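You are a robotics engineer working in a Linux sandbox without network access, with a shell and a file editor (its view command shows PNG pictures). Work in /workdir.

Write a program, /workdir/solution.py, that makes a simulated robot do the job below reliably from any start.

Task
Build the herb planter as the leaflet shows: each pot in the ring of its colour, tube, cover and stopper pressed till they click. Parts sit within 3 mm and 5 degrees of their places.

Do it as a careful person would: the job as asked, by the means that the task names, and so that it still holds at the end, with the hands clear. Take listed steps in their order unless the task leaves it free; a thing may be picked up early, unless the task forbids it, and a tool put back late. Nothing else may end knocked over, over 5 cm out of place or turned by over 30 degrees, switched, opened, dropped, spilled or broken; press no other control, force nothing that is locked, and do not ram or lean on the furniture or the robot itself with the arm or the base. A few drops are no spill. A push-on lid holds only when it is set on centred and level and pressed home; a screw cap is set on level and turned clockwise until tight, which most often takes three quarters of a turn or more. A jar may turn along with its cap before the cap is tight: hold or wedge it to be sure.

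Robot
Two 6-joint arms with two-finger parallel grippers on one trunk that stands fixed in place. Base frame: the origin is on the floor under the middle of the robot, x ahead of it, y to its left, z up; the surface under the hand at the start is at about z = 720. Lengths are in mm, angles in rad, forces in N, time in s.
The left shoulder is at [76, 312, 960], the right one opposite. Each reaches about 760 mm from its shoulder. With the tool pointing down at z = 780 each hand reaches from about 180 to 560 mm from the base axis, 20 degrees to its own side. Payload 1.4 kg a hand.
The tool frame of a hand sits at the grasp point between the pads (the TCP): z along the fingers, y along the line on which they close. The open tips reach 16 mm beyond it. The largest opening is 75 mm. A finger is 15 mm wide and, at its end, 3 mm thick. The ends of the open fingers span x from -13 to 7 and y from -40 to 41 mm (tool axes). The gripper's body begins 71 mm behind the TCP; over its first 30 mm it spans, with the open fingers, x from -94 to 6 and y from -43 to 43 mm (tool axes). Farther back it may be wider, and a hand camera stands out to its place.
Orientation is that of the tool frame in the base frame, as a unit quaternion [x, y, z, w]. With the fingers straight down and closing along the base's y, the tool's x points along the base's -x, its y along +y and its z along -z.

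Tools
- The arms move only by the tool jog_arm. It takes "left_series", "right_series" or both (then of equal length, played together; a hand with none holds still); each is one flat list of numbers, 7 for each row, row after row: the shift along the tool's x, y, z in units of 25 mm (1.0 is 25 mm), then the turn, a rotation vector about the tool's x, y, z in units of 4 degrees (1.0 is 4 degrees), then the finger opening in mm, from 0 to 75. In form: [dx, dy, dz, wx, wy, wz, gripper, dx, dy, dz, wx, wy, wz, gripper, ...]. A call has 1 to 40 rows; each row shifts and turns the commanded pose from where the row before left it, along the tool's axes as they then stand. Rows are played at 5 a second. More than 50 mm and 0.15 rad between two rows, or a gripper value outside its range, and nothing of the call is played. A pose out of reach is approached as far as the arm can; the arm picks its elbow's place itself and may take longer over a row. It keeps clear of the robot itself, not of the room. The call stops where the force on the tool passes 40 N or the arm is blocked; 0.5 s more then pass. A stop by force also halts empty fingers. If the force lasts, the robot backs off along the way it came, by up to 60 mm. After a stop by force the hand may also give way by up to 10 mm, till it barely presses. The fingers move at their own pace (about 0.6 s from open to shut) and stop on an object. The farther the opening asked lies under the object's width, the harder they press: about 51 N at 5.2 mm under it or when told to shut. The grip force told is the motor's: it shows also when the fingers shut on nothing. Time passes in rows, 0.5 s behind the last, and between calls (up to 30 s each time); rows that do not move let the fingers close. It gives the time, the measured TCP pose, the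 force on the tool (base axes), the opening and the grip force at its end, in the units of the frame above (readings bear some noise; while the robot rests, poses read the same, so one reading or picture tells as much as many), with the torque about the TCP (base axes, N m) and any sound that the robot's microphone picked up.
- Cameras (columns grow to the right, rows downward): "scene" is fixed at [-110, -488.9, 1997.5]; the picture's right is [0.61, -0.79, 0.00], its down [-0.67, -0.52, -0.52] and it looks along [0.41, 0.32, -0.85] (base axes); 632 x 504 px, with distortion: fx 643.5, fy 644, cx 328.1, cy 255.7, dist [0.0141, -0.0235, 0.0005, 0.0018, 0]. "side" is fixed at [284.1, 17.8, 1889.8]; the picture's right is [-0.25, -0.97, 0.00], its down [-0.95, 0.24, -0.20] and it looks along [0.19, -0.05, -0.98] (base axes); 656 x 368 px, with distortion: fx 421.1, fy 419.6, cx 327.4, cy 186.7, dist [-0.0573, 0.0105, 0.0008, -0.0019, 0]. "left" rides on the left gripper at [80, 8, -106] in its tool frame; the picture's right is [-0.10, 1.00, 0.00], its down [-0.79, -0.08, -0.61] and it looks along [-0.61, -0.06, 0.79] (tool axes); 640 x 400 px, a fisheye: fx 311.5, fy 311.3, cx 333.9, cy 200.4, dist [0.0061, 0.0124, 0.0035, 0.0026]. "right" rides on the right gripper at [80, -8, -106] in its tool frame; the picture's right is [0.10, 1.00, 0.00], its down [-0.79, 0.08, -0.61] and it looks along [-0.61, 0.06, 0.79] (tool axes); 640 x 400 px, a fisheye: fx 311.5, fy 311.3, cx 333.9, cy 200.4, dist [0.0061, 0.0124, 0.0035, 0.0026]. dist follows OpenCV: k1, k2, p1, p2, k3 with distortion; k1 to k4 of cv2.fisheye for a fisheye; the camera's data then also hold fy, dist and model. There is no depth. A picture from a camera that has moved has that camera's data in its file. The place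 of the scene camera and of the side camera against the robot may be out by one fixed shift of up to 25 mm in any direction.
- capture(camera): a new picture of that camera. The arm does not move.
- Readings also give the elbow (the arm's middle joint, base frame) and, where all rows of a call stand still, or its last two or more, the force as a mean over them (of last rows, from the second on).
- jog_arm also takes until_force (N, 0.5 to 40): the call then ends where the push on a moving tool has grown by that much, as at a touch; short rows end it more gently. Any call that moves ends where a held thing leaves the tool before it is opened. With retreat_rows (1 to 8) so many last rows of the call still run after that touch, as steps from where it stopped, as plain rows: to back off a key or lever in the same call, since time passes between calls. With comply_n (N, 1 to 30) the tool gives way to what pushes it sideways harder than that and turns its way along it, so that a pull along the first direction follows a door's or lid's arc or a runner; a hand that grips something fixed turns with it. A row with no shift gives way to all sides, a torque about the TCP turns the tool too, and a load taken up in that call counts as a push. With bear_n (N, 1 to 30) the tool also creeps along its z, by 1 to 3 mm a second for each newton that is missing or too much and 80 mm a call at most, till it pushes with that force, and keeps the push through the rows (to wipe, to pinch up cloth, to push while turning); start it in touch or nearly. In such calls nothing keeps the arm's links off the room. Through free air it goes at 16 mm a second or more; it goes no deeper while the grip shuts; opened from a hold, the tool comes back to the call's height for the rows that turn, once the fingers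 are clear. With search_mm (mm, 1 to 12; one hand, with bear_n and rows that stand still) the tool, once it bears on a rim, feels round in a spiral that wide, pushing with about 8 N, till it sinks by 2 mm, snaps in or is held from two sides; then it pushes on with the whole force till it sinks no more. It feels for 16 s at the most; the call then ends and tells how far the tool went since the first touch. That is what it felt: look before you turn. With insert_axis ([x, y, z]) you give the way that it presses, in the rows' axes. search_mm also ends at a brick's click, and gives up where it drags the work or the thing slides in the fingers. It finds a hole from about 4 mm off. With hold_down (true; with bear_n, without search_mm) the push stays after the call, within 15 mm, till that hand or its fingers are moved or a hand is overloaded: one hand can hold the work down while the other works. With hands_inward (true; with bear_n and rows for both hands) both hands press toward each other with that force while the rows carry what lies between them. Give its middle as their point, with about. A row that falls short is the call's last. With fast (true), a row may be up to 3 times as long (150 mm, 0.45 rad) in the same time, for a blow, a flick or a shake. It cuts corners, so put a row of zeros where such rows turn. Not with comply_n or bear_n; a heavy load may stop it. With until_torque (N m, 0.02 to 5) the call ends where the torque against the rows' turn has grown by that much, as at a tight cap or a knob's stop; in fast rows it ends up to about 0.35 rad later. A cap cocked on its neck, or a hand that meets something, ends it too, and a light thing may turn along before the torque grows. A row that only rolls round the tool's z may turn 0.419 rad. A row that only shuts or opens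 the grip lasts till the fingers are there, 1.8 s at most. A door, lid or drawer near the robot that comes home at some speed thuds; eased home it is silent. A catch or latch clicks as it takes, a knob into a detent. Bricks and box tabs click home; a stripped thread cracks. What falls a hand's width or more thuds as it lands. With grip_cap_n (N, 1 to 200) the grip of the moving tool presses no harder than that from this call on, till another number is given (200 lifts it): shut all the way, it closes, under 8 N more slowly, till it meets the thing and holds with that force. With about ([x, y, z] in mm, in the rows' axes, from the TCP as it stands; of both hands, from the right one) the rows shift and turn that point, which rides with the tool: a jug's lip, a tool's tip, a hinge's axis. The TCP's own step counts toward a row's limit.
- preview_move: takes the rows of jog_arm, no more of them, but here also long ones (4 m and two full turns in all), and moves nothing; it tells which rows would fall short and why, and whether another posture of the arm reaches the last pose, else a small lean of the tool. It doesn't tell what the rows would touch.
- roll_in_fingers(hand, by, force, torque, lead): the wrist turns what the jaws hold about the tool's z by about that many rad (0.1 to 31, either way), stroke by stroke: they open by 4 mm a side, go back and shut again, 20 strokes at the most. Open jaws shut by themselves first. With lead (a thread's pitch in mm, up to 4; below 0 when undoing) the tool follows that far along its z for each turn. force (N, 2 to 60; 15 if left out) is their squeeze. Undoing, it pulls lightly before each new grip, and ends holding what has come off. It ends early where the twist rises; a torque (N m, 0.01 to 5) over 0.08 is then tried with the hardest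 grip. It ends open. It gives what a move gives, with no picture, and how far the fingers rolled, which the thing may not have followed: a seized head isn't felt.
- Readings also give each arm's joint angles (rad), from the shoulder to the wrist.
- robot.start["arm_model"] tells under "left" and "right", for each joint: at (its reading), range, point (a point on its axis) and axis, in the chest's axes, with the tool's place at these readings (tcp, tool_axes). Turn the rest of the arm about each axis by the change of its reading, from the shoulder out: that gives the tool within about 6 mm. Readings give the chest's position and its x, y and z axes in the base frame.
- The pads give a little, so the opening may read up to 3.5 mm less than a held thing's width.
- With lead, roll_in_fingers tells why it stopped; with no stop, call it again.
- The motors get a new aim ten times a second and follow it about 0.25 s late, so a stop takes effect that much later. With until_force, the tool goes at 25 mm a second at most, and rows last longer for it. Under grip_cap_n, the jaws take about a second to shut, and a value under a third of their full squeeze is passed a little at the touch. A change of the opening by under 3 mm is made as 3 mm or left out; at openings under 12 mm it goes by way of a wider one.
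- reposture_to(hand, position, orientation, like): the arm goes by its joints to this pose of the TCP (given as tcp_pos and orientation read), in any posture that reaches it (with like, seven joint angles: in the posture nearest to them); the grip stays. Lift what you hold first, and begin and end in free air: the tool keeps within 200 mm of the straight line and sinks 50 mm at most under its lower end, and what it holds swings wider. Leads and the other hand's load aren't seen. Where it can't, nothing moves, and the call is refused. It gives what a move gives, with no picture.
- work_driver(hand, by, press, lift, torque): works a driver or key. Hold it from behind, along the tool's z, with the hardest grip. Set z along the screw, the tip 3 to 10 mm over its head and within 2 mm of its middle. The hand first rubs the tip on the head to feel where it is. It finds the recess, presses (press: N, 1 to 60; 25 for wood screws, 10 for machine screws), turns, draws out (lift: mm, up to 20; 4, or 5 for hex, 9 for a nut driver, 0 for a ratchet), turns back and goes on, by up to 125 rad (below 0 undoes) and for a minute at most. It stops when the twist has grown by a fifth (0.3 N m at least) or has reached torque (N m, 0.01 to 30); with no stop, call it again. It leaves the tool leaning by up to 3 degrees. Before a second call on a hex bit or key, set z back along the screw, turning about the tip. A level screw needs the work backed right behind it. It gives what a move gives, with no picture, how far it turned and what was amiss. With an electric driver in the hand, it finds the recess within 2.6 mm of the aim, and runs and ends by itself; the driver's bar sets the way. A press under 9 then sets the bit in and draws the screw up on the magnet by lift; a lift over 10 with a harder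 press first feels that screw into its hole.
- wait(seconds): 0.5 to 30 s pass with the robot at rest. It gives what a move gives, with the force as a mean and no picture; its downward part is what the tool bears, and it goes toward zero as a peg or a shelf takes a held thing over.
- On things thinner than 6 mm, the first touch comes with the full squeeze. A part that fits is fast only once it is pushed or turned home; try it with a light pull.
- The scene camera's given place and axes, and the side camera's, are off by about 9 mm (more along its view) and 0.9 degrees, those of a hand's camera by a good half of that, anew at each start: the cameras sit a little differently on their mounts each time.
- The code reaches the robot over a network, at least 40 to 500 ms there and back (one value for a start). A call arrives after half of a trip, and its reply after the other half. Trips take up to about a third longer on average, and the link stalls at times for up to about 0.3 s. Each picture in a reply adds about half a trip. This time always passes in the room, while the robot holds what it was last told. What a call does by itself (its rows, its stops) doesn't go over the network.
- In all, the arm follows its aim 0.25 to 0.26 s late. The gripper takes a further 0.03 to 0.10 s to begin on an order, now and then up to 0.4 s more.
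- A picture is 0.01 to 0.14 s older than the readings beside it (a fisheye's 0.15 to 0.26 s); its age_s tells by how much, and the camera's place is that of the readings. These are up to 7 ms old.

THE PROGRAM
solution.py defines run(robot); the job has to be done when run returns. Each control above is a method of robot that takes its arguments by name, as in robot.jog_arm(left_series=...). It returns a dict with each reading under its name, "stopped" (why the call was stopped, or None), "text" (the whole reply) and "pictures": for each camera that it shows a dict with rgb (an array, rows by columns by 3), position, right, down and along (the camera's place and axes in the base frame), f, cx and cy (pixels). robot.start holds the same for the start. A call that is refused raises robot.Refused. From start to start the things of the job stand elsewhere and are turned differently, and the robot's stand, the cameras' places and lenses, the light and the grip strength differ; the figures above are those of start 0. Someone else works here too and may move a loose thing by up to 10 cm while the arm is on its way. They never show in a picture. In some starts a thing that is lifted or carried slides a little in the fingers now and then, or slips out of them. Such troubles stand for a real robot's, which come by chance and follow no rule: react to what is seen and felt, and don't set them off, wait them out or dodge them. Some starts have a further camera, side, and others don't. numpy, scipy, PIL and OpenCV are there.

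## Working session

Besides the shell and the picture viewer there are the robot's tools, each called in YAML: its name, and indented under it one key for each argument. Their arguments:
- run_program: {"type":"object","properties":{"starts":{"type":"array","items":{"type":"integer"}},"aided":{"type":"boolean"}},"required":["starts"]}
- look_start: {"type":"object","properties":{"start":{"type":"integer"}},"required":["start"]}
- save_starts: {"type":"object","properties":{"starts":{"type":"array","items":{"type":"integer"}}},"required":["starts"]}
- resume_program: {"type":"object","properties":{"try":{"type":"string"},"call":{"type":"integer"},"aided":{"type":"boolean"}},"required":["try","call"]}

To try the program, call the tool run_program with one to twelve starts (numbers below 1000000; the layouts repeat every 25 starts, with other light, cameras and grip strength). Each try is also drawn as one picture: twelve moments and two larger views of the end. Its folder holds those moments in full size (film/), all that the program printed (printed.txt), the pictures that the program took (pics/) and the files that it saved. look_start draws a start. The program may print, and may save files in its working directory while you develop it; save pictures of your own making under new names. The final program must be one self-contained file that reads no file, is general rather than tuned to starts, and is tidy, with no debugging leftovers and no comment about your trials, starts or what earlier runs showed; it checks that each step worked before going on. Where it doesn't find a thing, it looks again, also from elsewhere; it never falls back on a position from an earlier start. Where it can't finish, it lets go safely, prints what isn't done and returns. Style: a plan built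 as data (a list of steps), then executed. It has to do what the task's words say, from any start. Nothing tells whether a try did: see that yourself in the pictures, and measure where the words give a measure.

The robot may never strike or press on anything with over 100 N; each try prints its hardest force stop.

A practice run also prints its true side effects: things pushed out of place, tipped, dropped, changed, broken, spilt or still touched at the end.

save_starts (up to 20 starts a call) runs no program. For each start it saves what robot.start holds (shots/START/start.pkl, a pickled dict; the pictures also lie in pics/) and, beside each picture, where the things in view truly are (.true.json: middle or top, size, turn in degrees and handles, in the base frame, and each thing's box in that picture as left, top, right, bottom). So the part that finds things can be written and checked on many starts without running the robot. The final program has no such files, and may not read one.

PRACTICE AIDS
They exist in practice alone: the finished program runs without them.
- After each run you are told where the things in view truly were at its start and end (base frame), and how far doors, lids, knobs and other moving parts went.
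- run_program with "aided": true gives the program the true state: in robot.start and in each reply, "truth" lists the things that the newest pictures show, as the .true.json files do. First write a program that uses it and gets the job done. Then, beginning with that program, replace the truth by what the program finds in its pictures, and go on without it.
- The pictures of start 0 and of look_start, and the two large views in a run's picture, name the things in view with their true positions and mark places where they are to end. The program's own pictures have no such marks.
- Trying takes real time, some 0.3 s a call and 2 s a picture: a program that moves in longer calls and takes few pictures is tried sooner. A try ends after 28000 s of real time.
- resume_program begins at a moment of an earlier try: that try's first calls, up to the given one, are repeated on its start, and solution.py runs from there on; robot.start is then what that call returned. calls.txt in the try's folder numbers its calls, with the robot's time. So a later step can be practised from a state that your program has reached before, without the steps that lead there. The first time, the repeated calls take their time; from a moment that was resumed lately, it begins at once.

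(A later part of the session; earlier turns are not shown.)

```bash
cd /workdir && sed -n 440,745p runs/044_start57/trace.txt | cut -c1-190
```

```text
[230] observe right {'tube': 0.91, 'cover': 0}
[230] take miss tube [0.06 0.21 0.26] 0 room 7.7
[231] gripped 25.1 58.8
[234] chi tube 0 0 0.93
[234] chi float 0 2 1.0
[234] observe right {'tube': 0.93, 'float': 1.0, 'cover': 0}
[234] in hand tube 0.9281915 [ 0.82 -0.08  0.21 -0.   -0.02  0.  ]
[234] meeting 3.5444820189591817 [  -0.     -0.57   -0.82   -1.      0.      0.      0.      0.82   -0.57  350.   -110.    850.  ] [ -0.86  -0.45   0.26  -0.5    0.6   -0.63   0.13  -0.66  -
[238] chi tube 0 1 0.92
[238] chi deck 0 2 0.95
[238] observe right {'tube': 0.92, 'deck': 0.95}
[238] in hand tube 0.9241625 [ 0.95 -0.05  0.28 -0.   -0.03  0.  ]
[242] chi tube 0 4 0.95
[242] chi deck 0 13 0.9
[242] chi purple pot 0 2 0.92
[242] chi stopper 0 2 1.0
[242] observe left {'tube': 0.95, 'deck': 0.9, 'purple pot': 0.92, 'stopper': 1.0}
[245] chi tube 0 2 0.9
[245] chi deck 0 1 0.9
[245] chi purple pot 0 1 0.86
[245] chi stopper 0 1 1.0
[245] observe left {'tube': 0.9, 'deck': 0.9, 'purple pot': 0.86, 'stopper': 1.0}
[248] settle left [-0.09  0.02 -0.43  0.17 -0.02 -0.15] [ 0.77 -1.21  1.61]
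[250] settle left [-0.03  0.02  0.26 -0.52 -0.19 -0.27] [-0.71 -0.03 -0.79]
[252] descent [-0.44  0.09  1.09]
[253] chi tube 0 1 0.9
[253] chi deck 0 1 0.91
[253] chi purple pot 0 3 0.85
[253] chi stopper 0 0 0.97
[253] observe left {'tube': 0.9, 'deck': 0.91, 'purple pot': 0.85, 'stopper': 0.97}
[253] take miss tube [-0.05 -1.48  0.79] 22 room 19.6
[254] gripped 30.2 59.0
[261] chi tube 0 0 0.93
[261] chi deck 0 0 0.9
[261] chi purple pot 0 2 0.87
[261] chi stopper 0 0 1.0
[261] observe left {'tube': 0.93, 'deck': 0.9, 'purple pot': 0.87, 'stopper': 1.0}
[261] in hand tube 0.93065226 [-0.98 -0.44 -0.27 -0.01  0.01  0.  ]
[265] chi deck 0 1 0.94
[265] chi tube 0 0 0.88
[265] chi orange pot 0 1 0.77
[265] chi yellow pot 0 0 0.87
[265] chi stopper 0 0 1.0
[265] observe left {'deck': 0.94, 'tube': 0.88, 'orange pot': 0.77, 'yellow pot': 0.87, 'stopper': 1.0}
[265] in hand tube 0.8750299 [-1.3  -0.37 -0.2  -0.    0.01  0.  ]
[266] lookers 2
[269] chi deck 0 1 0.93
[269] chi tube 0 0 0.9
[269] chi orange pot 0 0 0.78
[269] chi yellow pot 0 0 0.86
[269] chi stopper 0 0 0.99
[269] observe left {'deck': 0.93, 'tube': 0.9, 'orange pot': 0.78, 'yellow pot': 0.86, 'stopper': 0.99}
[269] in hand tube 0.90212893 [-1.33 -0.3  -0.36 -0.    0.01 -0.  ]
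[270] chi deck 0 4 0.95
[270] chi tube 0 3 0.95
[270] chi purple pot 0 1 0.87
[270] chi stopper 0 1 0.96
[270] observe right {'deck': 0.95, 'tube': 0.95, 'purple pot': 0.87, 'stopper': 0.96}
[272] settle left [-0.09  0.03 -0.21  0.2  -0.04  0.1 ] [-0.64 -0.69 -0.06]
[274] settle left [ 0.02  0.03 -0.49  0.42 -0.16 -0.02] [-0.4  -0.28 -0.09]
[277] chi deck 0 3 0.96
[277] chi tube 0 0 0.94
[277] chi orange pot 0 1 0.82
[277] chi yellow pot 0 0 0.91
[277] chi stopper 0 0 0.98
[277] observe left {'deck': 0.96, 'tube': 0.94, 'orange pot': 0.82, 'yellow pot': 0.91, 'stopper': 0.98}
[277] in hand tube 0.9436527 [-0.78 -0.32 -0.82 -0.    0.01 -0.  ]
[278] chi deck 0 0 0.96
[278] chi tube 0 1 0.98
[278] chi purple pot 0 0 0.84
[278] chi stopper 0 1 1.0
[278] observe right {'deck': 0.96, 'tube': 0.98, 'purple pot': 0.84, 'stopper': 1.0}
[278] peck tube 0 bias 0.0 [-1.3  -3.22  0.48] 0.4 [0.8, -1.5, 6.5]
[281] settle left [-0.06  0.08  0.26 -0.12  0.09  0.13] [-0.39 -0.09 -0.08]
[284] chi deck 0 3 0.95
[284] chi tube 0 0 0.94
[284] chi orange pot 0 1 0.86
[284] chi yellow pot 0 0 0.92
[284] chi stopper 0 0 1.0
[284] observe left {'deck': 0.95, 'tube': 0.94, 'orange pot': 0.86, 'yellow pot': 0.92, 'stopper': 1.0}
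[284] in hand tube 0.942143 [-0.95 -0.26 -0.79 -0.    0.01  0.  ]
[285] chi deck 0 1 0.97
[285] chi tube 0 0 0.95
[285] chi purple pot 0 0 0.87
[285] chi stopper 0 1 0.97
[285] observe right {'deck': 0.97, 'tube': 0.95, 'purple pot': 0.87, 'stopper': 0.97}
[285] peck tube 1 bias 1.6 [-2.07 -2.32  0.34] 0.5 [0.3, -1.6, 7.5]
[288] settle left [ 0.05  0.1  -0.52  0.31 -0.13 -0.09] [-0.5  -0.14 -0.13]
[291] chi deck 0 2 0.94
[291] chi tube 0 0 0.94
[291] chi orange pot 0 1 0.76
[291] chi yellow pot 0 0 0.94
[291] chi stopper 0 1 1.0
[291] observe left {'deck': 0.94, 'tube': 0.94, 'orange pot': 0.76, 'yellow pot': 0.94, 'stopper': 1.0}
[291] in hand tube 0.94164705 [-1.37 -0.22 -0.82 -0.    0.02 -0.  ]
[292] chi deck 0 1 0.96
[292] chi tube 0 5 0.91
[292] chi purple pot 0 0 0.87
[292] chi stopper 0 1 1.0
[292] observe right {'deck': 0.96, 'tube': 0.91, 'purple pot': 0.87, 'stopper': 1.0}
[292] peck tube 2 bias 3.1 [ 0.28  0.8  -4.54] 0.4 [-0.3, 0.3, 1.6]
[295] chi deck 0 68 0.94
[295] chi deck 2 5 0.94
[295] chi tube 0 8 0.79
[295] chi orange pot 0 0 0.77
[295] chi yellow pot 0 0 0.91
[295] chi stopper 0 0 1.0
[295] observe left {'deck': 0.94, 'tube': 0.79, 'orange pot': 0.77, 'yellow pot': 0.91, 'stopper': 1.0}
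[295] in hand tube 0.7931987 [-0.59  0.21 -1.7   0.01 -0.02  0.  ]
[296] chi deck 0 0 0.97
[296] chi tube 0 14 0.88
[296] chi purple pot 0 1 0.87
[296] chi stopper 0 1 1.0
[296] observe right {'deck': 0.97, 'tube': 0.88, 'purple pot': 0.87, 'stopper': 1.0}
[296]   further [ 6.71 -5.45  3.17] [3.8, -2.1, 2.6]
[299] home tube 0 [ 6.28 53.31  1.83] [-3.7, 2.7, 5.2]
[301] home tube 6 [ 6.2  52.82  1.84] [1.2, -0.1, 16.0]
[303] home tube 12 [ 5.73 51.62  1.67] [-1.5, 1.3, 21.7]
[306] chi deck 0 2 0.95
[306] chi tube 0 1 0.82
[306] chi orange pot 0 0 0.8
[306] chi yellow pot 0 0 0.95
[306] chi stopper 0 0 0.97
[306] observe left {'deck': 0.95, 'tube': 0.82, 'orange pot': 0.8, 'yellow pot': 0.95, 'stopper': 0.97}
[306] in hand tube 0.82013035 [-1.57  0.51 -0.1   0.01 -0.03 -0.  ]
[306] before release tube [ 2.34 54.1   0.49]
[311] chi deck 0 2 0.93
[311] chi orange pot 0 0 0.78
[311] chi yellow pot 0 0 0.86
[311] chi stopper 0 0 1.0
[311] observe left {'deck': 0.93, 'tube': 0, 'orange pot': 0.78, 'yellow pot': 0.86, 'stopper': 1.0}
[311] released tube [ 2.35 54.13  0.5 ]  T:tube [392.0, 46.0, 781.0] y123 t0  T:deck [372.0, -54.0, 803.0] y-89 t0
[315] chi deck 0 2 0.9
[315] chi orange pot 0 0 0.81
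[315] chi purple pot 0 0 0.97
[315] chi yellow pot 0 0 0.88
[315] chi stopper 0 0 1.0
[315] observe left {'tube': 0, 'deck': 0.9, 'orange pot': 0.81, 'purple pot': 0.97, 'yellow pot': 0.88, 'stopper': 1.0}
[319] chi deck 0 1 0.71
[319] chi orange pot 0 1 0.75
[319] chi purple pot 0 0 0.93
[319] chi yellow pot 0 1 0.86
[319] chi stopper 0 1 0.94
[319] observe left {'tube': 0, 'deck': 0.71, 'orange pot': 0.75, 'purple pot': 0.93, 'yellow pot': 0.86, 'stopper': 0.94}
[323] chi deck 0 3 0.92
[323] chi stopper 0 1 1.0
[323] observe left {'tube': 0, 'deck': 0.92, 'stopper': 1.0}
[323] search tube 0 0
[343] chi tube 0 15 0.81
[343] chi tube 2 15 0.81
[343] chi tube 5 15 0.81
[343] chi tube 12 15 0.81
[343] chi tube 0 14 0.61
[343] chi tube 0 109 0.67
[343] chi tube 2 46 0.67
[343] chi tube 5 11 0.67
[343] candidate tube [401.  36. 813.] [-0.2  1.   0.1] -0.16 [0.81, 0, 0, 0, 0.61, None, None, 0.67]
[343] chi tube 0 23 0.69
[343] chi tube 2 23 0.69
[343] chi tube 5 23 0.69
[343] chi tube 12 22 0.69
[343] candidate tube [ 467. -262.  745.] [-1.   0.2  0.1] 0.14 [0.69, None, None, None, None, None, None, None]
[343] search tube 0.1414479 [  -0.79    0.5     0.35  497.19 -283.71  728.57]
[364] chi tube 0 0 0.82
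[364] chi tube 0 8 0.79
[364] chi tube 0 4 0.67
[364] candidate tube [ 696. -327.  735.] [1.  0.  0.1] 0.63 [0.82, None, None, None, None, None, None, None, None, None, 0.79, 0.67, None]
[364] chi tube 0 2 0.74
[364] chi tube 0 4 0.74
[364] chi tube 0 6 0.64
[364] candidate tube [ 684. -324.  735.] [-1.   0.   0.1] 0.47 [0.74, None, None, None, None, None, None, None, None, None, 0.74, 0.64, None]
[364] chi tube 0 4 0.79
[364] candidate tube [ 705. -518.  735.] [ 0.9 -0.3  0.1] 0.24 [0.79, None, None, None, None, None, None, None, None, None, None, None, None]
[364] chi tube 0 7 0.79
[364] candidate tube [ 699. -518.  735.] [-0.9  0.5  0.1] 0.24 [0.79, None, None, None, None, None, None, None, None, None, None, None, None]
[364] chi tube 0 15 0.81
[364] chi tube 2 15 0.81
[364] chi tube 5 15 0.81
[364] chi tube 12 15 0.81
[364] chi tube 0 20 0.56
[364] chi tube 0 120 0.74
[364] chi tube 2 40 0.74
[364] chi tube 5 9 0.74
[364] chi tube 0 7 0.65
[364] candidate tube [401.  39. 813.] [-0.2  1.   0.1] 0.16 [0.81, 0.56, 0, 0, 0.74, None, None, 0.65, None, None, None, None, None]
[364] search tube 0.6347298 [   0.99    0.04    0.12  650.88 -327.05  731.01]
[364] option right -0.89 [ 0.91  0.    0.41 -8.98  0.   16.36] 3.41
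[364] option right -1.18 [  0.91   0.     0.41 -11.27   0.    15.34] 3.41
[364] option right -1.37 [  0.91   0.     0.41 -11.27   0.    28.34] 3.41
[364] option right -1.37 [  0.91   0.     0.41 -11.27   0.     3.34] 3.41
[364] fetch tube right -2.4791096140131836 10 [  -0.85   -0.14   -0.5    -0.01    0.97   -0.26    0.52   -0.22   -0.83  665.97 -324.14  741.61]
[368] observe right {'tube': 0}
[368] TROUBLE press the tube in the tube is not before the fingers 
[373] observe right {'tube': 0}
[377] chi deck 0 1 0.77
[377] chi float 0 27 0.92
[377] chi float 2 13 0.92
[377] observe right {'tube': 0, 'deck': 0.77, 'float': 0.92, 'cover': 0}
[381] chi float 0 10 0.99
[381] observe right {'tube': 0, 'float': 0.99}
[381] chi tube 0 0 0.68
[381] candidate tube [ 776. -330.  735.] [-0.  -1.   0.1] -0.27 [0.68, 0, 0]
[381] chi tube 0 2 0.65
[381] candidate tube [ 817. -434.  735.] [ 0.2 -1.   0.1] 0.1 [0.65, None, None]
[381] chi tube 0 3 0.66
[381] candidate tube [ 841. -404.  735.] [-0.9 -0.5  0.1] 0.11 [0.66, None, None]
[381] search tube 0.10730338 [  -0.86   -0.49    0.17  880.85 -381.54  727.28]
[401] chi tube 0 0 0.83
[401] chi tube 0 8 0.83
[401] chi tube 0 6 0.71
[401] candidate tube [ 684. -327.  735.] [1.  0.  0.1] 0.12 [0.83, 0, 0, 0, None, 0.83, 0.71, None]
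[401] chi tube 0 12 0.81
[401] chi tube 0 4 0.84
[401] chi tube 0 6 0.91
[401] candidate tube [ 705. -330.  735.] [1.  0.  0.1] 0.31 [0.81, 0, 0, 0, None, 0.84, 0.91, None]
[401] chi tube 0 4 0.72
[401] chi tube 0 1 0.6
[401] chi tube 0 5 0.62
[401] chi tube 0 5 0.89
[401] candidate tube [ 669. -324.  763.] [0. 0. 1.] 0.22 [0.72, 0.6, 0, 0, None, 0.62, 0.89, None]
[401] chi tube 0 4 0.77
[401] candidate tube [ 705. -521.  735.] [-0.9  0.5  0.1] 0.02 [0.77, 0, None, None, None, None, None, None]
[401] chi tube 0 9 0.7
[401] candidate tube [244. 188. 735.] [-0.  -1.   0.1] 0.15 [0.7, None, None, None, None, None, None, None]
[401] search tube 0.30907512 [   0.96    0.03    0.28  655.4  -327.31  725.07]
[422] chi tube 0 0 0.83
[422] chi tube 0 9 0.84
[422] chi tube 0 6 0.71
[422] candidate tube [ 684. -327.  735.] [1.  0.  0.1] 0.12 [0.83, 0, 0, 0, None, 0.84, 0.71, None, None, None, None, None, None]
[422] chi tube 0 12 0.8
[422] chi tube 0 3 0.84
[422] chi tube 0 5 0.91
[422] candidate tube [ 702. -330.  735.] [1.  0.  0.1] 0.31 [0.8, 0, 0, 0, None, 0.84, 0.91, None, None, None, None, None, None]
[422] chi tube 0 19 0.81
[422] chi tube 2 19 0.81
[422] chi tube 5 19 0.81
[422] chi tube 12 19 0.81
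[422] chi tube 0 9 0.63
[422] chi tube 0 35 0.59
[422] candidate tube [398.  36. 813.] [-0.2  1.   0.1] 0.15 [0.81, None, None, None, None, None, None, None, None, 0.63, None, None, 0]
[422] chi tube 0 3 0.78
[422] candidate tube [ 705. -521.  735.] [-0.9  0.5  0.1] 0.03 [0.78, 0, None, None, None, None, None, None, None, None, None, None, None]
[422] chi tube 0 10 0.7
[422] candidate tube [244. 188. 735.] [-0.  -1.   0.1] -0.25 [0.7, None, None, None, None, None, None, None, 0, 0, None, None, None]
[422] search tube 0.3067757 [   0.96    0.03    0.28  654.94 -327.27  725.13]
[443] chi tube 0 0 0.82
[443] chi tube 0 10 0.85
[443] chi tube 0 6 0.72
[443] chi tube 0 8 0.73
[443] candidate tube [ 687. -327.  735.] [1.  0.  0.1] 0.33 [0.82, 0, 0, 0, None, 0.85, 0.72, None, None, None, None, None, None, 0.73, None, None, None, None]
[443] chi tube 0 9 0.75
[443] chi tube 0 2 0.81
[443] chi tube 0 4 0.8
[443] chi tube 0 4 0.9
[443] candidate tube [ 702. -333.  735.] [1.  0.  0.1] 0.45 [0.75, 0, 0, 0, None, 0.81, 0.8, 0.9, None, None, None, None, None, None, None, None, None, None]
[443] chi tube 0 4 0.72
[443] chi tube 0 1 0.61
[443] chi tube 0 4 0.62
[443] chi tube 0 5 0.9
[443] chi tube 0 2 0.67
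[443] candidate tube [ 666. -324.  763.] [0. 0. 1.] 0.37 [0.72, 0.61, 0, 0, None, 0.62, 0.9, None, None, None, None, None, None, 0.67, None, None, None, None]
[443] chi tube 0 5 0.79
[443] candidate tube [ 705. -521.  735.] [-0.9  0.5  0.1] 0.04 [0.79, 0, None, None, None, None, None, None, None, None, None, None, None, None, None, None, None, None]
[443] chi tube 0 2 0.69
[443] chi tube 0 4 0.79
[443] chi tube 0 7 0.66
[443] chi tube 0 6 0.62
[443] candidate tube [ 678. -324.  735.] [-1.   0.   0.1] -0.04 [0.69, 0, 0, 0, None, 0.79, 0.66, None, None, None, None, None, None, 0.62, None, None, None, None]
[443] search tube 0.45250267 [   0.97    0.03    0.26  655.84 -327.92  725.78]
[464] chi tube 0 0 0.82
[464] chi tube 0 10 0.85
[464] chi tube 0 6 0.71
[464] chi tube 0 8 0.74
[464] candidate tube [ 681. -327.  735.] [1.  0.  0.1] 0.32 [0.82, 0, 0, 0, None, 0.85, 0.71, None, None, None, None, None, None, 0.74, None, None, None, None, None, None, None, None, None]
[464] chi tube 0 11 0.8
[464] chi tube 0 3 0.86
[464] chi tube 0 5 0.91
[464] chi tube 0 2 0.77
[464] candidate tube [ 705. -330.  735.] [1.  0.  0.1] 0.53 [0.8, 0, 0, 0, None, 0.86, 0.91, None, None, None, None, None, None, 0.77, None, None, None, None, None, None, None, None, None]
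[464] chi tube 0 4 0.73
[464] chi tube 0 1 0.59
[464] chi tube 0 4 0.61
[464] chi tube 0 5 0.89
[464] chi tube 0 2 0.68
[464] candidate tube [ 666. -324.  763.] [0. 0. 1.] 0.36 [0.73, 0.59, 0, 0, None, 0.61, 0.89, None, None, None, None, None, None, 0.68, None, None, None, None, None, None, None, None, None]
[464] chi tube 0 2 0.78
[464] candidate tube [ 699. -518.  735.] [-0.9  0.5  0.1] 0.03 [0.78, 0, None, None, None, None, None, None, None, None, None, None, None, None, None, None, None, None, None, None, None, Non
[464] chi tube 0 20 0.8
[464] chi tube 2 20 0.8
[464] chi tube 5 20 0.8
[464] chi tube 12 19 0.8
[464] chi tube 0 27 0.67
[464] chi tube 2 10 0.67
[464] chi tube 0 23 0.64
[464] chi tube 0 0 0.88
[464] candidate tube [398.  36. 813.] [-0.2  1.   0.1] 0.39 [0.8, None, None, None, None, None, None, None, None, 0.67, None, None, 0.64, None, None, 0, None, None, None, None, 0, 0.88, None
[464] search tube 0.5343066 [   0.96    0.03    0.28  654.83 -327.8   725.56]
[464] option right 0.49 [ 0.91  0.    0.41 -8.98  0.   40.36] 2.97
[464] option right 0.45 [ 0.91  0.    0.41 -8.98  0.   29.36] 3.41
[464] option right -0.76 [  0.91   0.     0.41 -11.27   0.    39.34] 3.13
[464] option right -0.8 [  0.91   0.     0.41 -11.27   0.    28.34] 3.41
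[464] fetch tube right -1.1375255411451786 18 [  -0.76   -0.13   -0.63    0.04    0.97   -0.25    0.64   -0.22   -0.73  680.52 -324.65  742.08]
[469] observe right {'tube': 0}
[469] TROUBLE press the tube in the tube is not before the fingers 
[474] observe right {'tube': 0}
[478] chi float 0 4 0.99
```

```bash
cd /workdir && cat src/p7_hands.py
```

```text
# ------------------------------------------------------------------------------------ looking, taking, letting go

# Places (x, y, z), headings and leans (degrees) from which the left camera sees its half of the table.
SURVEY = (((300, 300, 930), 0, -10), ((420, 220, 900), -80, 0), ((420, 380, 900), 80, 0), ((450, 300, 890), 0, 10),
          ((330, 130, 920), -35, 0))
WIDER_SURVEY = (((520, 150, 930), -110, 10), ((560, 330, 940), 20, 35), ((380, 480, 930), 120, 0), ((400, 40, 960), 30, 5),
                ((260, 200, 930), -100, 0), ((520, 60, 960), -30, 40))
PICK_WAYS = (backed_off(55), raised(60))


class Hands:
    """What the two arms can do with any thing."""

    def __init__(self, robot, bodies):
        self.arms = [Arm("right"), Arm("left")]
        self.scene = Scene(self.arms, bodies)
        self.driver = Driver(robot, self.scene)
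        self.planner = Planner(self.scene, self.driver.balks)
        self.grasps, self.squeezes, self.failures = {}, {}, []
        self.picture = self.taker = None

    def other(self, arm):
        return self.arms[arm is self.arms[0]]

    def path(self, arm, tool):
        goal = arm.reading_for(tool)
        return self.planner.path(arm, goal) if joint_margin(goal) > 0.02 else None

    def move(self, arm, tool):
        path = self.path(arm, tool)
        if path is None:
            raise Trouble(f"the {arm.name} arm has no clear path")
        self.driver.travel(arm, path)

    def park(self, arm):
        home = station(arm, *HOME)
        if norm(arm.tool[:3, 3] - home[:3, 3]) > 40:
            self.move(arm, home)

    # ---- looking

    def observe(self, arm, *wanted):
        """Take a picture and follow all that it shows; tells how well the first wanted thing is seen, from 0 to 1."""
        self.picture = picture = self.driver.look(arm)
        marks = {}
        for body in sorted((body for body in self.scene.known() if not body.fixed), key=lambda body: body not in wanted):
            marks[body] = self.scene.track(picture, body)
            if marks[body] is not None:
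                body.misses = 0 if marks[body] else body.misses + 1
        for body in list(marks):
            if body.locked and marks[body]:
                body.parent.misses, marks[body.parent] = 0, marks.get(body.parent) or marks[body]
        trace("observe", arm.name, {b.name: m and round(float(m), 2) for b, m in marks.items() if m is not None or b in wanted})
        return marks.get(wanted[0]) or 0

    def sweep(self, arm, stations):
        self.park(self.other(arm))
        arm.grip = arm.grip if arm in self.grasps else 75.0
        pictures = []
        for place in stations:
            path = self.path(arm, station(arm, *place))
            if path:
                self.driver.travel(arm, path)
                pictures.append(self.driver.look(arm))
        return pictures

    def search(self, pictures, body, area=AREA, rests=None):
        score = self.scene.search(pictures, body, area, rests)
        self.driver.restore()
        body.misses *= not score
        trace("search", body.name, score, score and self.scene.where(body)[:3, 2:].T.ravel())
        return score

    def view(self, arm, body, point, distance, used, others=None, slant=0):
        """Bring a camera to where it sees a point of a body well; False if there is no such place."""
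        others = [self.other(arm).tool] if others is None else others
        path = self.planner.path_to_view(arm, point, distance, used, body, others, slant)
        if path:
            self.driver.travel(arm, path)
        return bool(path)

    def locate(self, body):
        """Make sure of a thing's pose from several sides; if it isn't there, look round for it in ever wider circles."""
        arms, pictures, marks, score = sorted(self.arms, key=lambda arm: arm in self.grasps), [], [], 0
        if body.placed:
            centre, slant = apply(self.scene.where(body), body.shape.centre), 15 * (body.round and not body.rolls)
            arms.sort(key=lambda arm: -arm.side * centre[1] + 2000 * (arm in self.grasps) - 900 * (arm is self.taker))
            self.taker = None
            for arm in arms:
                used = []
                if len(marks) < 3:
                    self.park(self.other(arm))
                while len(marks) < 3 and self.view(arm, body, centre, 170 + body.shape.radius / 2, used, slant=slant):
                    used.append(arm.tool)
                    mark = self.observe(arm, body)
                    marks.append(mark * (mark > FOUND or not (body.round and body.parent)))
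                    pictures.append(self.picture)
                    if sum(mark > (SURE if body.round and not body.parent else 0) for mark in marks) == 2:
                        return
            if body.parent and any(marks):
                body.misses = 0
                return
            score = self.search(pictures, body, centre[:2, None] + [-150, 150])
        for stations, arm in itertools.product((SURVEY, WIDER_SURVEY), arms):
            if score < (CONVINCING if body.round else 0.2):
                pictures += self.sweep(arm, stations)
                score = self.search(pictures, body)
        if not score and not (any(marks) and not body.misses):
            raise Trouble(f"the {body.name} is not to be seen")

    # ---- taking

    def choices(self, arm, body, where, grasps, ways, without=(), needed=1.0):
        """The grasps, in all their spins, that an arm can use on a body at a pose; the best first."""
        if body.round and abs(where[2, 2]) < 0.7:
            where = where @ turn(Z, np.arctan2(where[2, 1], where[2, 0]))
        spins = SPINS if body.round else np.eye(4)[None]
        obstacles = self.planner.obstacles(arm, [body, self.other(arm), *without])
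        found = []
        for grasp in grasps:
            tools = where @ spins @ grasp.tool
            tools = tools[np.abs(tools[:, 2, 1]) < 0.72]
            if len(tools):
                ratings = self.planner.rate(arm, tools, grasp.opening, obstacles, ways, needed)
                found += [Choice(rating - grasp.cost - 2 * abs(tool[2, 1]), arm, grasp, tool)
                          for rating, tool in zip(ratings, tools) if rating > -np.inf]
        return sorted(found, key=lambda choice: -choice.rating)

    def pick_choices(self, arm, body, grasps, without=()):
        """How a body can be picked up: with the fingers wide open or, where there is no room for that, less so."""
        where = self.scene.where(body)
        cramped = narrowed(shallower(grasps, 2.5), 8, 1.5) if abs(where[2, 2]) < 0.7 else []
        choices = self.choices(arm, body, where, grasps + narrowed(grasps, 10, 0.9) + cramped, PICK_WAYS, without)
        return [choice._replace(rating=choice.rating - self.setback(body, choice)) for choice in choices]

    def setback(self, body, choice):
        """How much less a choice is liked because the arm has failed more than once there, all the more if from that side."""
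        centre = apply(self.scene.where(body), body.shape.centre)
        weights = [1 + (angle_between(choice.tool[:3, 0], failed.tool[:3, 0]) < 25 * DEG) for failed, place in self.failures
                   if failed.arm is choice.arm and norm(place - centre) < 20]
        return 0.8 * sum(weights[1:])

    def place_choices(self, arm, body, where, rise, grasps=None):
        """How a body can be brought down to a pose: by some grasps, or as it is held now."""
        if grasps is None:
            held = self.grasps[arm]._replace(tool=inv(body.local))
            return self.choices(arm, body, where, narrowed([held], 6), (backed_off(20), raised(rise - 5)), needed=-0.5)
        return self.choices(arm, body, where, narrowed(grasps, 7), (backed_off(35), raised(rise + 5)), needed=2.0)

    def approach(self, body, choice):
        """Bring the open fingers round a body by sight."""
        arm, grasp, scene, driver = choice.arm, choice.grasp, self.scene, self.driver
        planned = choice.tool @ inv(grasp.tool)

        def target():
            now = scene.where(body)
            if norm(now[:3, 3] - planned[:3, 3]) > 25 or angle_between(now[:3, 2], planned[:3, 2]) > 20 * DEG:
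                raise Trouble(f"the {body.name} has moved")
            return (spun_like(now, planned) if body.round else now) @ grasp.tool

        arm.grip, self.taker = grasp.opening, arm
        self.move(arm, target() @ shift(z=-55))
        if not self.observe(arm, body):
            raise Trouble(f"the {body.name} is not before the fingers")
        driver.straight(arm, arm.tool, target() @ shift(z=-28))
        if not self.observe(arm, body) and body.misses:
            raise Trouble(f"the {body.name} is not before the fingers")
        room = self.planner.room(target()[None], grasp.opening, self.planner.obstacles(arm, [body]), floor=False)[0]
        # Lining up takes some room sideways; where there is little, it is done before the fingers reach the body.
        aloof = 22 * (body.parent in self.arms or min(room, (grasp.opening - grasp.width) / 2) < 6.5)
        lag = np.zeros(3)
        for _ in range(3):
            driver.straight(arm, arm.tool, target() @ shift(z=-8 - aloof))
            driver.settle(arm, target() @ shift(z=-aloof), target()[:3, 2], PAD, 1.6)
            if aloof:
                driver.straight(arm, arm.tool, target() @ pose(lag), speed=8)
                driver.rest()
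                short = apply(inv(arm.tool) @ target(), PAD) - PAD
                trace("descent", short)
                if short[2] > 10:
                    driver.straight(arm, arm.tool, arm.tool @ shift(z=-35))
                    raise Trouble(f"the fingers do not get round the {body.name}")
                lag += 0.6 * np.clip(short, -4, 4)
            if not self.observe(arm, body) and body.misses:
                raise Trouble(f"the {body.name} is not between the fingers")
            miss = apply(inv(arm.tool) @ target(), PAD) - PAD
            trace("take miss", body.name, miss, aloof, "room %.1f" % room)
            if np.all(np.abs(miss) < (2, 2.5, 2)):
                break
        self.taker = None

    def take(self, body, choice, squeeze):
        """Go to a body and close the fingers on it."""
        arm, grasp, scene, driver = choice.arm, choice.grasp, self.scene, self.driver
        self.failures.append((choice, apply(scene.where(body), body.shape.centre)))  # till the grip holds
        self.approach(body, choice)
        driver.set_grip(arm, 0, squeeze)
        trace("gripped", arm.opening, driver.reply[arm.name + "_grip_force"])
        # From the other hand, a grip any wider than the body would be one on that hand's fingertips.
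        widest = grasp.width if body.parent in self.arms else (grasp.width + grasp.opening) / 2
        if not max(1.5, grasp.width - 5) < arm.opening < widest:
            driver.set_grip(arm, grasp.opening)
            raise Trouble(f"the grip on the {body.name} failed")
        self.failures.pop()
        scene.attach(body, arm, (1, 3, 1), (4, 2, 4))
        scene.expect(body, inv(grasp.tool), PAD, (30, 0.3, 30), (1.5, 60, 1.5))
        self.grasps[arm], self.squeezes[body] = grasp, squeeze

    def lift(self, arm, mm):
        self.driver.straight(arm, arm.tool, shift(z=mm) @ arm.tool)

    def holds(self, arm):
        return arm in self.grasps and arm.opening > max(1.5, self.grasps[arm].width - 7)

    def check_hold(self, arm, body, *others):
        """Look at a body in the fingers, where it may have slid."""
        self.scene.loosen(body, body.freedom(1))
        seen = self.observe(arm, body, *others)
        trace("in hand", body.name, seen, untwist(self.grasps[arm].tool @ (spun_like(body.local, inv(self.grasps[arm].tool)) if body.round else body.local)))
        if not self.holds(arm):
            raise Trouble(f"the {body.name} has left the fingers")
        return seen

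    def hand_over(self, body, grasps):
        """Pass a held body to the other hand, which takes it by one of the grasps; False if they cannot meet."""
        giver = body.parent
        taker = self.other(giver)
        held = self.grasps[giver]._replace(tool=inv(body.local))
        found = self.planner.meeting(body, giver, held, taker, grasps)
        if found is None:
            return False
        _, offer, choice = found
        trace("meeting", found[0], offer[:3].T.ravel(), choice.tool[:3].T.ravel())
        self.park(taker)
        self.move(giver, offer)
        self.check_hold(giver, body)
        try:
            self.take(body, choice._replace(tool=giver.tool @ inv(offer) @ choice.tool), self.squeezes[body])
        except Trouble:
            self.planner.fumbles[body] += 1
            self.scene.loosen(body, body.freedom(5))
            raise
        self.release(giver, body, (12,))
        self.park(giver)
        self.check_hold(taker, body)
        return True

    # ---- letting go

    def release(self, arm, body, slacks=(20, 13, 7)):
        """Open the fingers as far as there is room and draw them back."""
        width, obstacles = self.grasps.pop(arm).width, self.planner.obstacles(arm, [body])
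        slack = next((slack for slack in slacks if self.planner.room(arm.tool[None], width + slack, obstacles)[0] > 2), slacks[-1])
        self.driver.relax(arm)
        self.driver.set_grip(arm, width + slack)
        self.scene.strain(arm)
        self.driver.straight(arm, arm.tool, arm.tool @ shift(z=-50))

    def set_down(self, arm, body, where):
        """Lower a held body till it rests at about the given pose."""
        planned = self.place_choices(arm, body, where, 45)
        if not planned:
            raise Trouble(f"the {body.name} cannot be set down there")
        where = planned[0].tool @ body.local

        def tool(height):
            return shift(z=height) @ where @ inv(body.local)

        self.move(arm, tool(45))
        self.check_hold(arm, body)
        self.driver.straight(arm, arm.tool, tool(12))
        self.driver.straight(arm, tool(12), tool(-5), speed=5)
        self.driver.rest()
        self.scene.lay(body, where, 5)
        self.release(arm, body)

    def free_spots(self, body, attitude, near, keep_clear=()):
        """Poses in which a body with an attitude rests clear of all else on the table or a board, the nearest first."""
        scene = self.scene
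        attitude = pose(-apply(attitude, body.shape.centre)) @ attitude
        points = apply(attitude, body.shape.points)
        obstacles = [(other.shape, scene.where(other)) for other in scene.known()
                     if other is not body and "board" not in other.name] + list(keep_clear)
        spots = box(np.arange(self.planner.front + 45, 590, 15), np.arange(-500, 340, 15), (0,))
        for spot in spots[np.argsort(norm(spots[:, :2] - near[:2]))]:
            support = scene.ground(spot + frustum(0, 32, 0, 0, 8))[0]
            if np.ptp(support) == 0 and scene.ground(points + spot)[0].max() <= support[0] < TABLE + 20:
                where = pose(spot + Z * (support[0] - points[:, 2].min())) @ attitude
                if self.planner.gaps(where[None], body.shape.points, obstacles, False)[0] > (25 if body.round else 8):
                    yield where

    def resting_places(self, arm, body, keep_clear):
        """Poses in which a hand can leave what it holds, each with the tool's: upright ones first, if it can stand so."""
        near = np.array([400, 260 * arm.side])
        for rest, yaws in body.shape.rests[body.shape.topples:]:
            spots = [itertools.islice(self.free_spots(body, turn(Z, yaw) @ rest, near, keep_clear), 0, 240, 12)
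                     for yaw in sorted(yaws[::1 + len(yaws) // 12], key=np.sin) if rest[2, 2] > -0.9]
            for where in itertools.chain.from_iterable(itertools.zip_longest(*spots)):
                if where is not None:
                    yield from ((where, choice.tool) for choice in self.place_choices(arm, body, where, 45)[:1])

    def put_down(self, arm, keep_clear=(), wanted=None):
        """Set what a hand holds down on a free spot; if possible so that an arm can take it again by a grasp wanted for it."""
        body = self.planner.carried(arm)[0]

        def awkwardness(place):
            picks = [choice for taker, grasps in (wanted or {}).items()
                     for choice in self.choices(taker, body, place[0], grasps, PICK_WAYS)]
            return max(0, min((-choice.rating for choice in picks), default=9))

        self.park(self.other(arm))
        for where, tool in sorted(itertools.islice(self.resting_places(arm, body, keep_clear), 30), key=awkwardness):
            if self.path(arm, shift(z=45) @ tool):
                self.set_down(arm, body, where)
                return
        raise Trouble(f"there is no place to put the {body.name} down")

    def note_loss(self, arm, body):
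        """A body has fallen out of a hand; it will be looked for below it."""
        scene = self.scene
        del self.grasps[arm]
        where = scene.where(body)
        point = apply(where, body.shape.centre)
        rest = spun_like(body.shape.rests[0][0], where)
        scene.lay(body, pose((*point[:2], scene.ground(point[None])[0][0])) @ rest, 10)
        body.misses = 1
        self.driver.set_grip(arm, 30)
```

```bash
cd /workdir && cat src/p4_scene.py
```

```text
# ---------------------------------------------------------------------------------- what is known of the scene

OFFSET_SD, PLAY_SD = 1.4 * DEG, 0.2 * DEG
TRACKED, FOUND, SURE = 0.55, 0.65, 0.8  # qualities of a fit
CONVINCING = 0.62  # score of a search
AREA = (190, 705), (-720, 620)


class Body:
    """A thing whose pose is estimated in its parent's frame (no parent: the base frame; no pose: not found yet).

    It is first looked for in its area.  The slack (mm) is how far its shape may differ from the model.  The floor is
    the height that it stands on, if that is known; the top is the height at which it bears other things, if it does.
    """

    def __init__(self, name, shape, area=AREA, slack=0.2, fixed=False, floor=None, top=None):
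        self.name, self.shape, self.area, self.slack = name, shape, area, slack
        self.fixed, self.floor, self.top = fixed, floor, top
        self.parent = self.local = self.states = None
        self.round, self.misses, self.locked = isinstance(shape, Lathe), 0, False

    @property
    def placed(self):
        return self.local is not None and (not isinstance(self.parent, Body) or self.parent.placed)

    @property
    def holder(self):
        """The arm that carries it, if any, even by way of another body."""
        return self.parent.holder if isinstance(self.parent, Body) else self.parent

    @property
    def rolls(self):
        return self.round and self.placed and self.parent is None and abs(self.local[2, 2]) < 0.5

    def doubt(self, mm, degrees):
        """Covariance of its pose from standard deviations along and about its parent's axes."""
        return spread(mm, degrees, pose(self.shape.centre, self.local[:3, :3].T))

    def freedom(self, mm):
        """Covariance of a shift that it can have made: on the table it stays level, in a hand it may swivel."""
        if self.parent is None:
            return self.doubt((mm, mm, 0.05 * mm), (0.03 * mm, 0.03 * mm, min(1.2, 80 / self.shape.radius) * mm))
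        if isinstance(self.parent, Arm):
            return self.doubt((0.6 * mm, 0.1 * mm, 0.6 * mm), (0.3 * mm, 1.2 * mm, 0.3 * mm))
        return self.doubt(0.3 * mm, 0.4 * mm)


class Arm:
    """An arm whose true joint angles are the readings plus a fixed offset plus a play that varies as it moves."""

    def __init__(self, name):
        self.name, self.side = name, SIDE[name]
        self.camera = Body(name + " camera", None)
        self.error = np.zeros(12)
        self.states = self.joints = self.command = self.opening = self.grip = None

    @property
    def correction(self):
        return self.error[:6] + self.error[6:]

    @property
    def tool(self):
        return forward(self.side, self.joints + self.correction)

    def reading_for(self, T):
        return inverse(self.side, T) - self.correction

    def nominal_mount(self):
        s = self.side
        U, _, V = np.linalg.svd([[-0.098 * s, -0.7866, -0.610], [0.9951, -0.0785 * s, -0.059 * s], [0, -0.613, 0.790]])
        return pose((79.5, 7.65 * s, -106.3), U @ V)


class Scene:
    """One Kalman filter for the arms' errors, the cameras' mounts and the poses of all things."""

    def __init__(self, arms, bodies):
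        self.arms, self.bodies = arms, {body.name: body for body in bodies}
        self.posed = bodies + [arm.camera for arm in arms]
        size = 0
        for item in arms + self.posed:
            item.states = slice(size, size + (12 if item in arms else 6))
            size = item.states.stop
        self.P = np.zeros((size, size))
        for arm in arms:
            self.P[arm.states, arm.states] = np.diag(np.repeat([OFFSET_SD, PLAY_SD], 6) ** 2)
            self.put(arm.camera, arm, arm.nominal_mount(), spread(5, 0.35))

    def __getitem__(self, name):
        return self.bodies[name]

    def known(self):
        return [body for body in self.bodies.values() if body.placed]

    def frame(self, item):
        """Pose of an arm's tool or of a body, and the base-frame twist that each state's error gives it."""
        if item is None or isinstance(item, Arm):
            J = np.zeros((6, len(self.P)))
            if item is not None:
                J[:, item.states] = np.tile(joint_twists(item.side, item.joints + item.correction), 2)
            return (np.eye(4) if item is None else item.tool), J
        T, J = self.frame(item.parent)
        T = T @ item.local
        J[:, item.states] = adjoint(T)
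        return T, J

    def where(self, item):
        if item is None or isinstance(item, Arm):
            return np.eye(4) if item is None else item.tool
        return self.where(item.parent) @ item.local

    def relative(self, viewer, item):
        (A, JA), (B, JB) = self.frame(viewer), self.frame(item)
        return inv(A) @ B, adjoint(inv(B)) @ (JB - JA)

    def put(self, body, parent, local, covariance):
        body.parent, body.local = parent, local
        self.P[body.states, :] = self.P[:, body.states] = 0
        self.P[body.states, body.states] = covariance

    def lay(self, body, where, mm):
        """Note that a body was left on the table at about this pose."""
        self.put(body, None, where, 0)
        self.loosen(body, body.doubt(0.7, 0.3 if body.floor else 2) + body.freedom(mm))

    def attach(self, body, parent, mm, degrees):
        """Keep a body where it is but let it ride on another parent, with some fresh doubt about its pose."""
        body.local, H = self.relative(parent, body)
        body.parent, rows = parent, H @ self.P
        self.P[body.states, :], self.P[:, body.states] = rows, rows.T
        self.P[body.states, body.states] = rows @ H.T
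        self.loosen(body, body.doubt(mm, degrees))

    def loosen(self, body, covariance):
        self.P[body.states, body.states] += covariance

    def save(self):
        return self.P.copy(), [(arm.error.copy(), arm.joints) for arm in self.arms], [(b.parent, b.local) for b in self.posed]

    def recall(self, saved):
        self.P = saved[0].copy()
        for arm, (error, joints) in zip(self.arms, saved[1]):
            arm.error, arm.joints = error.copy(), joints
        for body, (parent, local) in zip(self.posed, saved[2]):
            body.parent, body.local = parent, local

    def follow(self, arm, joints):
        """Take a new joint reading; what was learnt of the play fades as the arm moves."""
        keep = 1.0 if arm.joints is None else np.exp(-np.abs(joints - arm.joints).max() / 0.15)
        play = slice(arm.states.start + 6, arm.states.stop)
        arm.joints = joints
        arm.error[6:] *= keep
        self.P[play, :] *= keep
        self.P[:, play] *= keep
        self.P[play, play] += np.eye(6) * (1 - keep**2) * PLAY_SD**2

    def strain(self, arm):
        """Note that an arm has met or left a load, which changes its play."""
        play = slice(arm.states.start + 6, arm.states.stop)
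        self.P[play, play] += np.eye(6) * (0.6 * PLAY_SD) ** 2

    def update(self, H, information, gradient):
        gain = self.P @ H.T @ np.linalg.inv(np.eye(6) + information @ H @ self.P @ H.T)
        change = gain @ gradient
        self.P -= gain @ information @ H @ self.P
        self.P = (self.P + self.P.T) / 2
        for arm in self.arms:
            arm.error += change[arm.states]
        for body in self.posed:
            if body.local is not None:
                body.local = body.local @ twist(change[body.states])

    def expect(self, body, local, point, mm, degrees):
        """Tell the filter a body's pose in its parent's frame, give or take so much along and about the parent's axes."""
        local = spun_like(local, body.local) if body.round else local
        information = np.linalg.inv(spread(mm, degrees, inv(body.local) @ pose(point)))
        H = np.zeros((6, len(self.P)))
        H[:, body.states] = np.eye(6)
        self.update(H, information, information @ untwist(inv(body.local) @ local))

    def gripper_screens(self, arm, opening, back):
        T = back @ arm.tool
        return [(PALM, T, 2.0)] + [(shape, T @ shift(y=side * opening / 2), 1.2) for side, shape in FINGERS.items()]

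    def screens(self, picture, body):
        """All that may hide a body in a picture."""
        back = inv(self.where(picture.arm.camera))
        screens = self.gripper_screens(picture.arm, picture.opening, back)
        for arm in self.arms:
            if arm is not picture.arm:
                screens += self.gripper_screens(arm, arm.opening, back) + [(CAMERA_MOUNT, back @ arm.tool, 0.0)]
        return screens + [(other.shape, back @ self.where(other), 1.0) for other in self.known()
                          if other is not body and "board" not in other.name]

    def absorb(self, picture, item, shape, fit):
        """Let a fit correct the estimate.  A good fit that is far off means that the thing has shifted."""
        expected, H = self.relative(picture.arm.camera, item)
        gradient = fit.information @ untwist(inv(expected) @ fit.pose) + fit.gradient
        slack = getattr(item, "slack", 0.15) * (1 + 6 * max(0, 0.9 - fit.quality))
        sight = np.r_[shape.centre - inv(fit.pose)[:3, 3], 0, 0, 0] * 0.5 * slack / shape.radius
        misfit = spread(slack, slack / shape.radius / DEG, pose(shape.centre)) + np.outer(sight, sight)
        soften = np.linalg.inv(np.eye(6) + fit.information @ misfit)
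        information, gradient = soften @ fit.information, soften @ gradient
        movable = isinstance(item, Body) and not item.fixed and not item.locked and fit.quality > FOUND
        for mm in (0, 2, 5, 12) if movable else (0,):
            extra = item.freedom(mm) if mm else np.zeros((6, 6))
            S = H @ self.P @ H.T + extra
            pull = np.linalg.solve(np.eye(6) + information @ S, gradient)
            trace("chi", item.name, mm, round(pull @ S @ pull), round(fit.quality, 2))
            if pull @ S @ pull < (14 if movable and mm < 12 else 30):
                if mm:
                    self.loosen(item, extra)
                self.update(H, information, gradient)
                return True
        return False

    def calibrate(self, picture):
        """Find the camera's mount from the open fingers."""
        shape = open_fingers_shape(picture.opening)
        expected, H = self.relative(picture.arm.camera, picture.arm)
        fits = []
        for depth in (0.93, 1.0, 1.07):
            start = picture.slide(shape, pose(expected[:3, 3] * depth, expected[:3, :3]), [], 36)
            fits.append(picture.fit(shape, expected, H @ self.P @ H.T + spread(3, 0.1), [], start))
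        best = max(fits, key=lambda fit: fit.quality if fit else 0)
        return best is not None and best.quality > FOUND and self.absorb(picture, picture.arm, shape, best)

    def track(self, picture, body):
        """Refine a body's pose where it is expected.  Gives the fit's quality: 0 if it isn't there, None if unseen."""
        self.follow(picture.arm, picture.joints)
        shape, screens = body.shape, self.screens(picture, body)
        expected, H = self.relative(picture.arm.camera, body)
        distance = norm(apply(expected, shape.centre))
        edges, seen = picture.visible_edges(shape, expected, screens)
        if len(edges) < 14 or seen < (0.12 if body.parent else 0.25) or distance > 330 + 2 * shape.radius:
            return None
        centred = adjoint(pose(-shape.centre))
        fits = []
        for mm in (1,) if body.fixed or body.locked else (1, 5):
            S = H @ self.P @ H.T + spread(0.5, 0.3, pose(shape.centre)) + body.freedom(mm)
            window = np.sqrt(np.linalg.eigvalsh((centred @ S @ centred.T)[:3, :3])[-1]) * 2.5 * picture.focal[0] / distance
            fit = picture.fit(shape, expected, S, screens, picture.slide(shape, expected, screens, min(45, window + 3)))
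            fits += [fit] if fit else []
            if fit and fit.quality > SURE:
                break
        best = max(fits, key=lambda fit: fit.quality - 0.03 * (fit is not fits[0]), default=None)
        if best and best.quality > TRACKED - 0.1 * shape.stubby and self.absorb(picture, body, shape, best):
            return best.quality
        return 0 if seen > 0.45 else None

    def ground(self, points):
        """Height of what is under each point, and how sure that is."""
        height, doubt = np.full(len(points), TABLE), np.full(len(points), 0.7)
        for body in self.known():
            if body.top:
                local = apply(inv(self.where(body)), points)
                outside = (np.abs(local[:, :2]) - body.shape.corners[:, :2].max(0)).max(1)
                height[outside < 0] = body.top
                doubt[np.abs(outside) < 35] = 4.0
        return height, doubt

    def guesses(self, picture, body, area, rests):
        """Resting poses of a body that suit a picture, as (score, pose), the best first."""
        shape, (colour, key, radius) = body.shape, body.shape.key
        camera = self.where(picture.arm.camera)
        back = inv(camera)
        hidden = picture.hidden_map(self.gripper_screens(picture.arm, picture.opening, back))
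        total = cv2.integral(picture.colour_map(COLOUR_INDEX[colour]) * ~hidden)
        step = float(np.clip(shape.radius / 15, 2.5, 8))
        grid = box(np.arange(*area[0], step), np.arange(*area[1], step), (TABLE,))
        grid = grid[norm(grid - camera[:3, 3]) < 480 + shape.radius]
        grid[:, 2] = body.floor or self.ground(grid)[0]
        found = []
        for rest, yaws in rests or shape.rests:
            rest = pose(-apply(rest, key) * [1, 1, 0]) @ rest
            spots = apply(back, grid + apply(rest, key))
            pixels, half = picture.project(spots), np.maximum(2, radius * picture.focal[0] / norm(spots))
            (u0, v0), (u1, v1) = (np.clip(pixels + s * half[:, None], 0, [picture.width, picture.height]).astype(int).T
                                  for s in (-1, 1))
            share = (total[v1, u1] - total[v0, u1] - total[v1, u0] + total[v0, u0]) / (2 * half) ** 2
            likely = picture.inside(pixels) & (share > 0.08)
            tiles = np.floor(grid[:, :2] / (16 * step)) @ [1, 1000]
            for tile in np.unique(tiles[likely]):
                chosen = np.flatnonzero(likely & (tiles == tile))
                places = grid[chosen[share[chosen] > 0.6 * share[chosen].max()]]
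                middle = places.mean(0)
                for yaw in yaws:
                    placed = turn(Z, yaw) @ rest
                    T = back @ pose(middle) @ placed
                    edges = shape.outline(inv(T)[:3, 3])
                    edges = edges[::1 + len(edges) // 56]
                    points = apply(T, edges[:, POINT]) + ((places - middle) @ camera[:3, :3])[:, None]
                    gap = 1.5 + 0.6 * step * picture.focal[0] / norm(apply(T, shape.centre))
                    score = picture.match(picture.project(points), picture.trace(T, edges)[1], edges[:, COLOUR], gap, hidden)
                    found.append((score.max(), pose(places[score.argmax()]) @ placed))
        distinct = []
        for score, T in sorted(found, key=lambda guess: -guess[0])[:80]:
            probe = apply(T, shape.corners[[0, -1]])
            if score > 0.3 and all(norm(probe - apply(U, shape.corners[[0, -1]])).max() > 5 * step for _, U in distinct):
                distinct.append((score, T))
        return distinct[:5]

    def resting_doubt(self, body, T):
        """Covariance of the pose of a body that was guessed to rest at T."""
        centre = apply(T, body.shape.centre)
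        height, tilt = self.ground(centre[None])[1][0], 1.0 if T[2, 2] > 0.99 else 4.0
        if body.floor:
            height, tilt = 0.7, 0.3
        elif body.name == "deck":
            height = tilt = 3.0 if centre[2] < TABLE + 50 else 10.0
        return spread((25, 25, max(height, 0.5 * tilt)), (tilt, tilt, 15), inv(T) @ pose(centre))

    def sightings(self, picture, body, area, rests):
        """Fits of a resting body anywhere in a picture, as (merit, guessed pose, picture, fit)."""
        self.follow(picture.arm, picture.joints)
        camera, J = self.frame(picture.arm.camera)
        screens = self.screens(picture, body)
        for _, T in self.guesses(picture, body, area, rests):
            H = adjoint(inv(T)) @ J
            fit = picture.fit(body.shape, inv(camera) @ T, H @ self.P @ H.T + self.resting_doubt(body, T), screens,
                              reaches=(8, 7, 6, 5, 4, 3, 2, 2))
            if fit and fit.quality > FOUND and fit.seen > 0.3 and self.has_room(body, camera @ fit.pose):
                yield fit.quality * min(1, 0.6 + 0.5 * fit.seen) - norm(fit.pose[:3, 3]) / 4000, T, picture, fit

    def search(self, pictures, body, area=AREA, rests=None):
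        """Look for a body in some pictures and put it where they agree best; tells how well they do, 0 if it is not found.

        With rests, only these are tried instead of its shape's own, and a picture that misses it counts for less.
        """
        before = self.save()
        body.parent = body.local = None
        found = sorted((s for picture in pictures for s in self.sightings(picture, body, area, rests)), key=lambda s: -s[0])
        best, tried = (0, before), []
        for _, T, picture, fit in found:
            probe = apply(T, [body.shape.centre, body.shape.centre + 40 * Z, body.shape.corners[0]])[:2 + (body.name == "deck")]
            if len(tried) == 5 or any(norm(probe - other).max() < 16 for other in tried):
                continue
            tried.append(probe)
            self.recall(before)
            self.follow(picture.arm, picture.joints)
            self.put(body, None, T, self.resting_doubt(body, T))
            if self.absorb(picture, body, body.shape, fit):
                marks = [fit.quality] + [self.track(other, body) for other in pictures if other is not picture]
                score = sum(max(mark, 0.5 if rests else 0.35) - TRACKED for mark in marks if mark is not None)
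                trace("candidate", body.name, probe[0].round(), T[:3, 2].round(1), round(float(score), 2), [m and round(float(m), 2) for m in marks])
                best = max(best, (score, self.save()), key=lambda option: option[0])
        self.recall(best[1])
        return best[0]

    def sketch(self, pictures, body):
        """Find a big, coarsely known thing without letting it change any other estimate."""
        before = self.save()
        if self.search(pictures, body, body.area):
            where = body.local
            self.recall(before)
            self.put(body, None, where, 0)

    def has_room(self, body, T):
        """False for a sighting that runs into another thing, which would be that thing or its rim mistaken for this one."""
        centre = apply(T, body.shape.centre)
        return all(other.shape.distance(apply(inv(self.where(other)), centre)) > (0 if other.round else 6) for other in self.known()
                   if other is not body and (other.round or other.name == "planter" and body.round))
```

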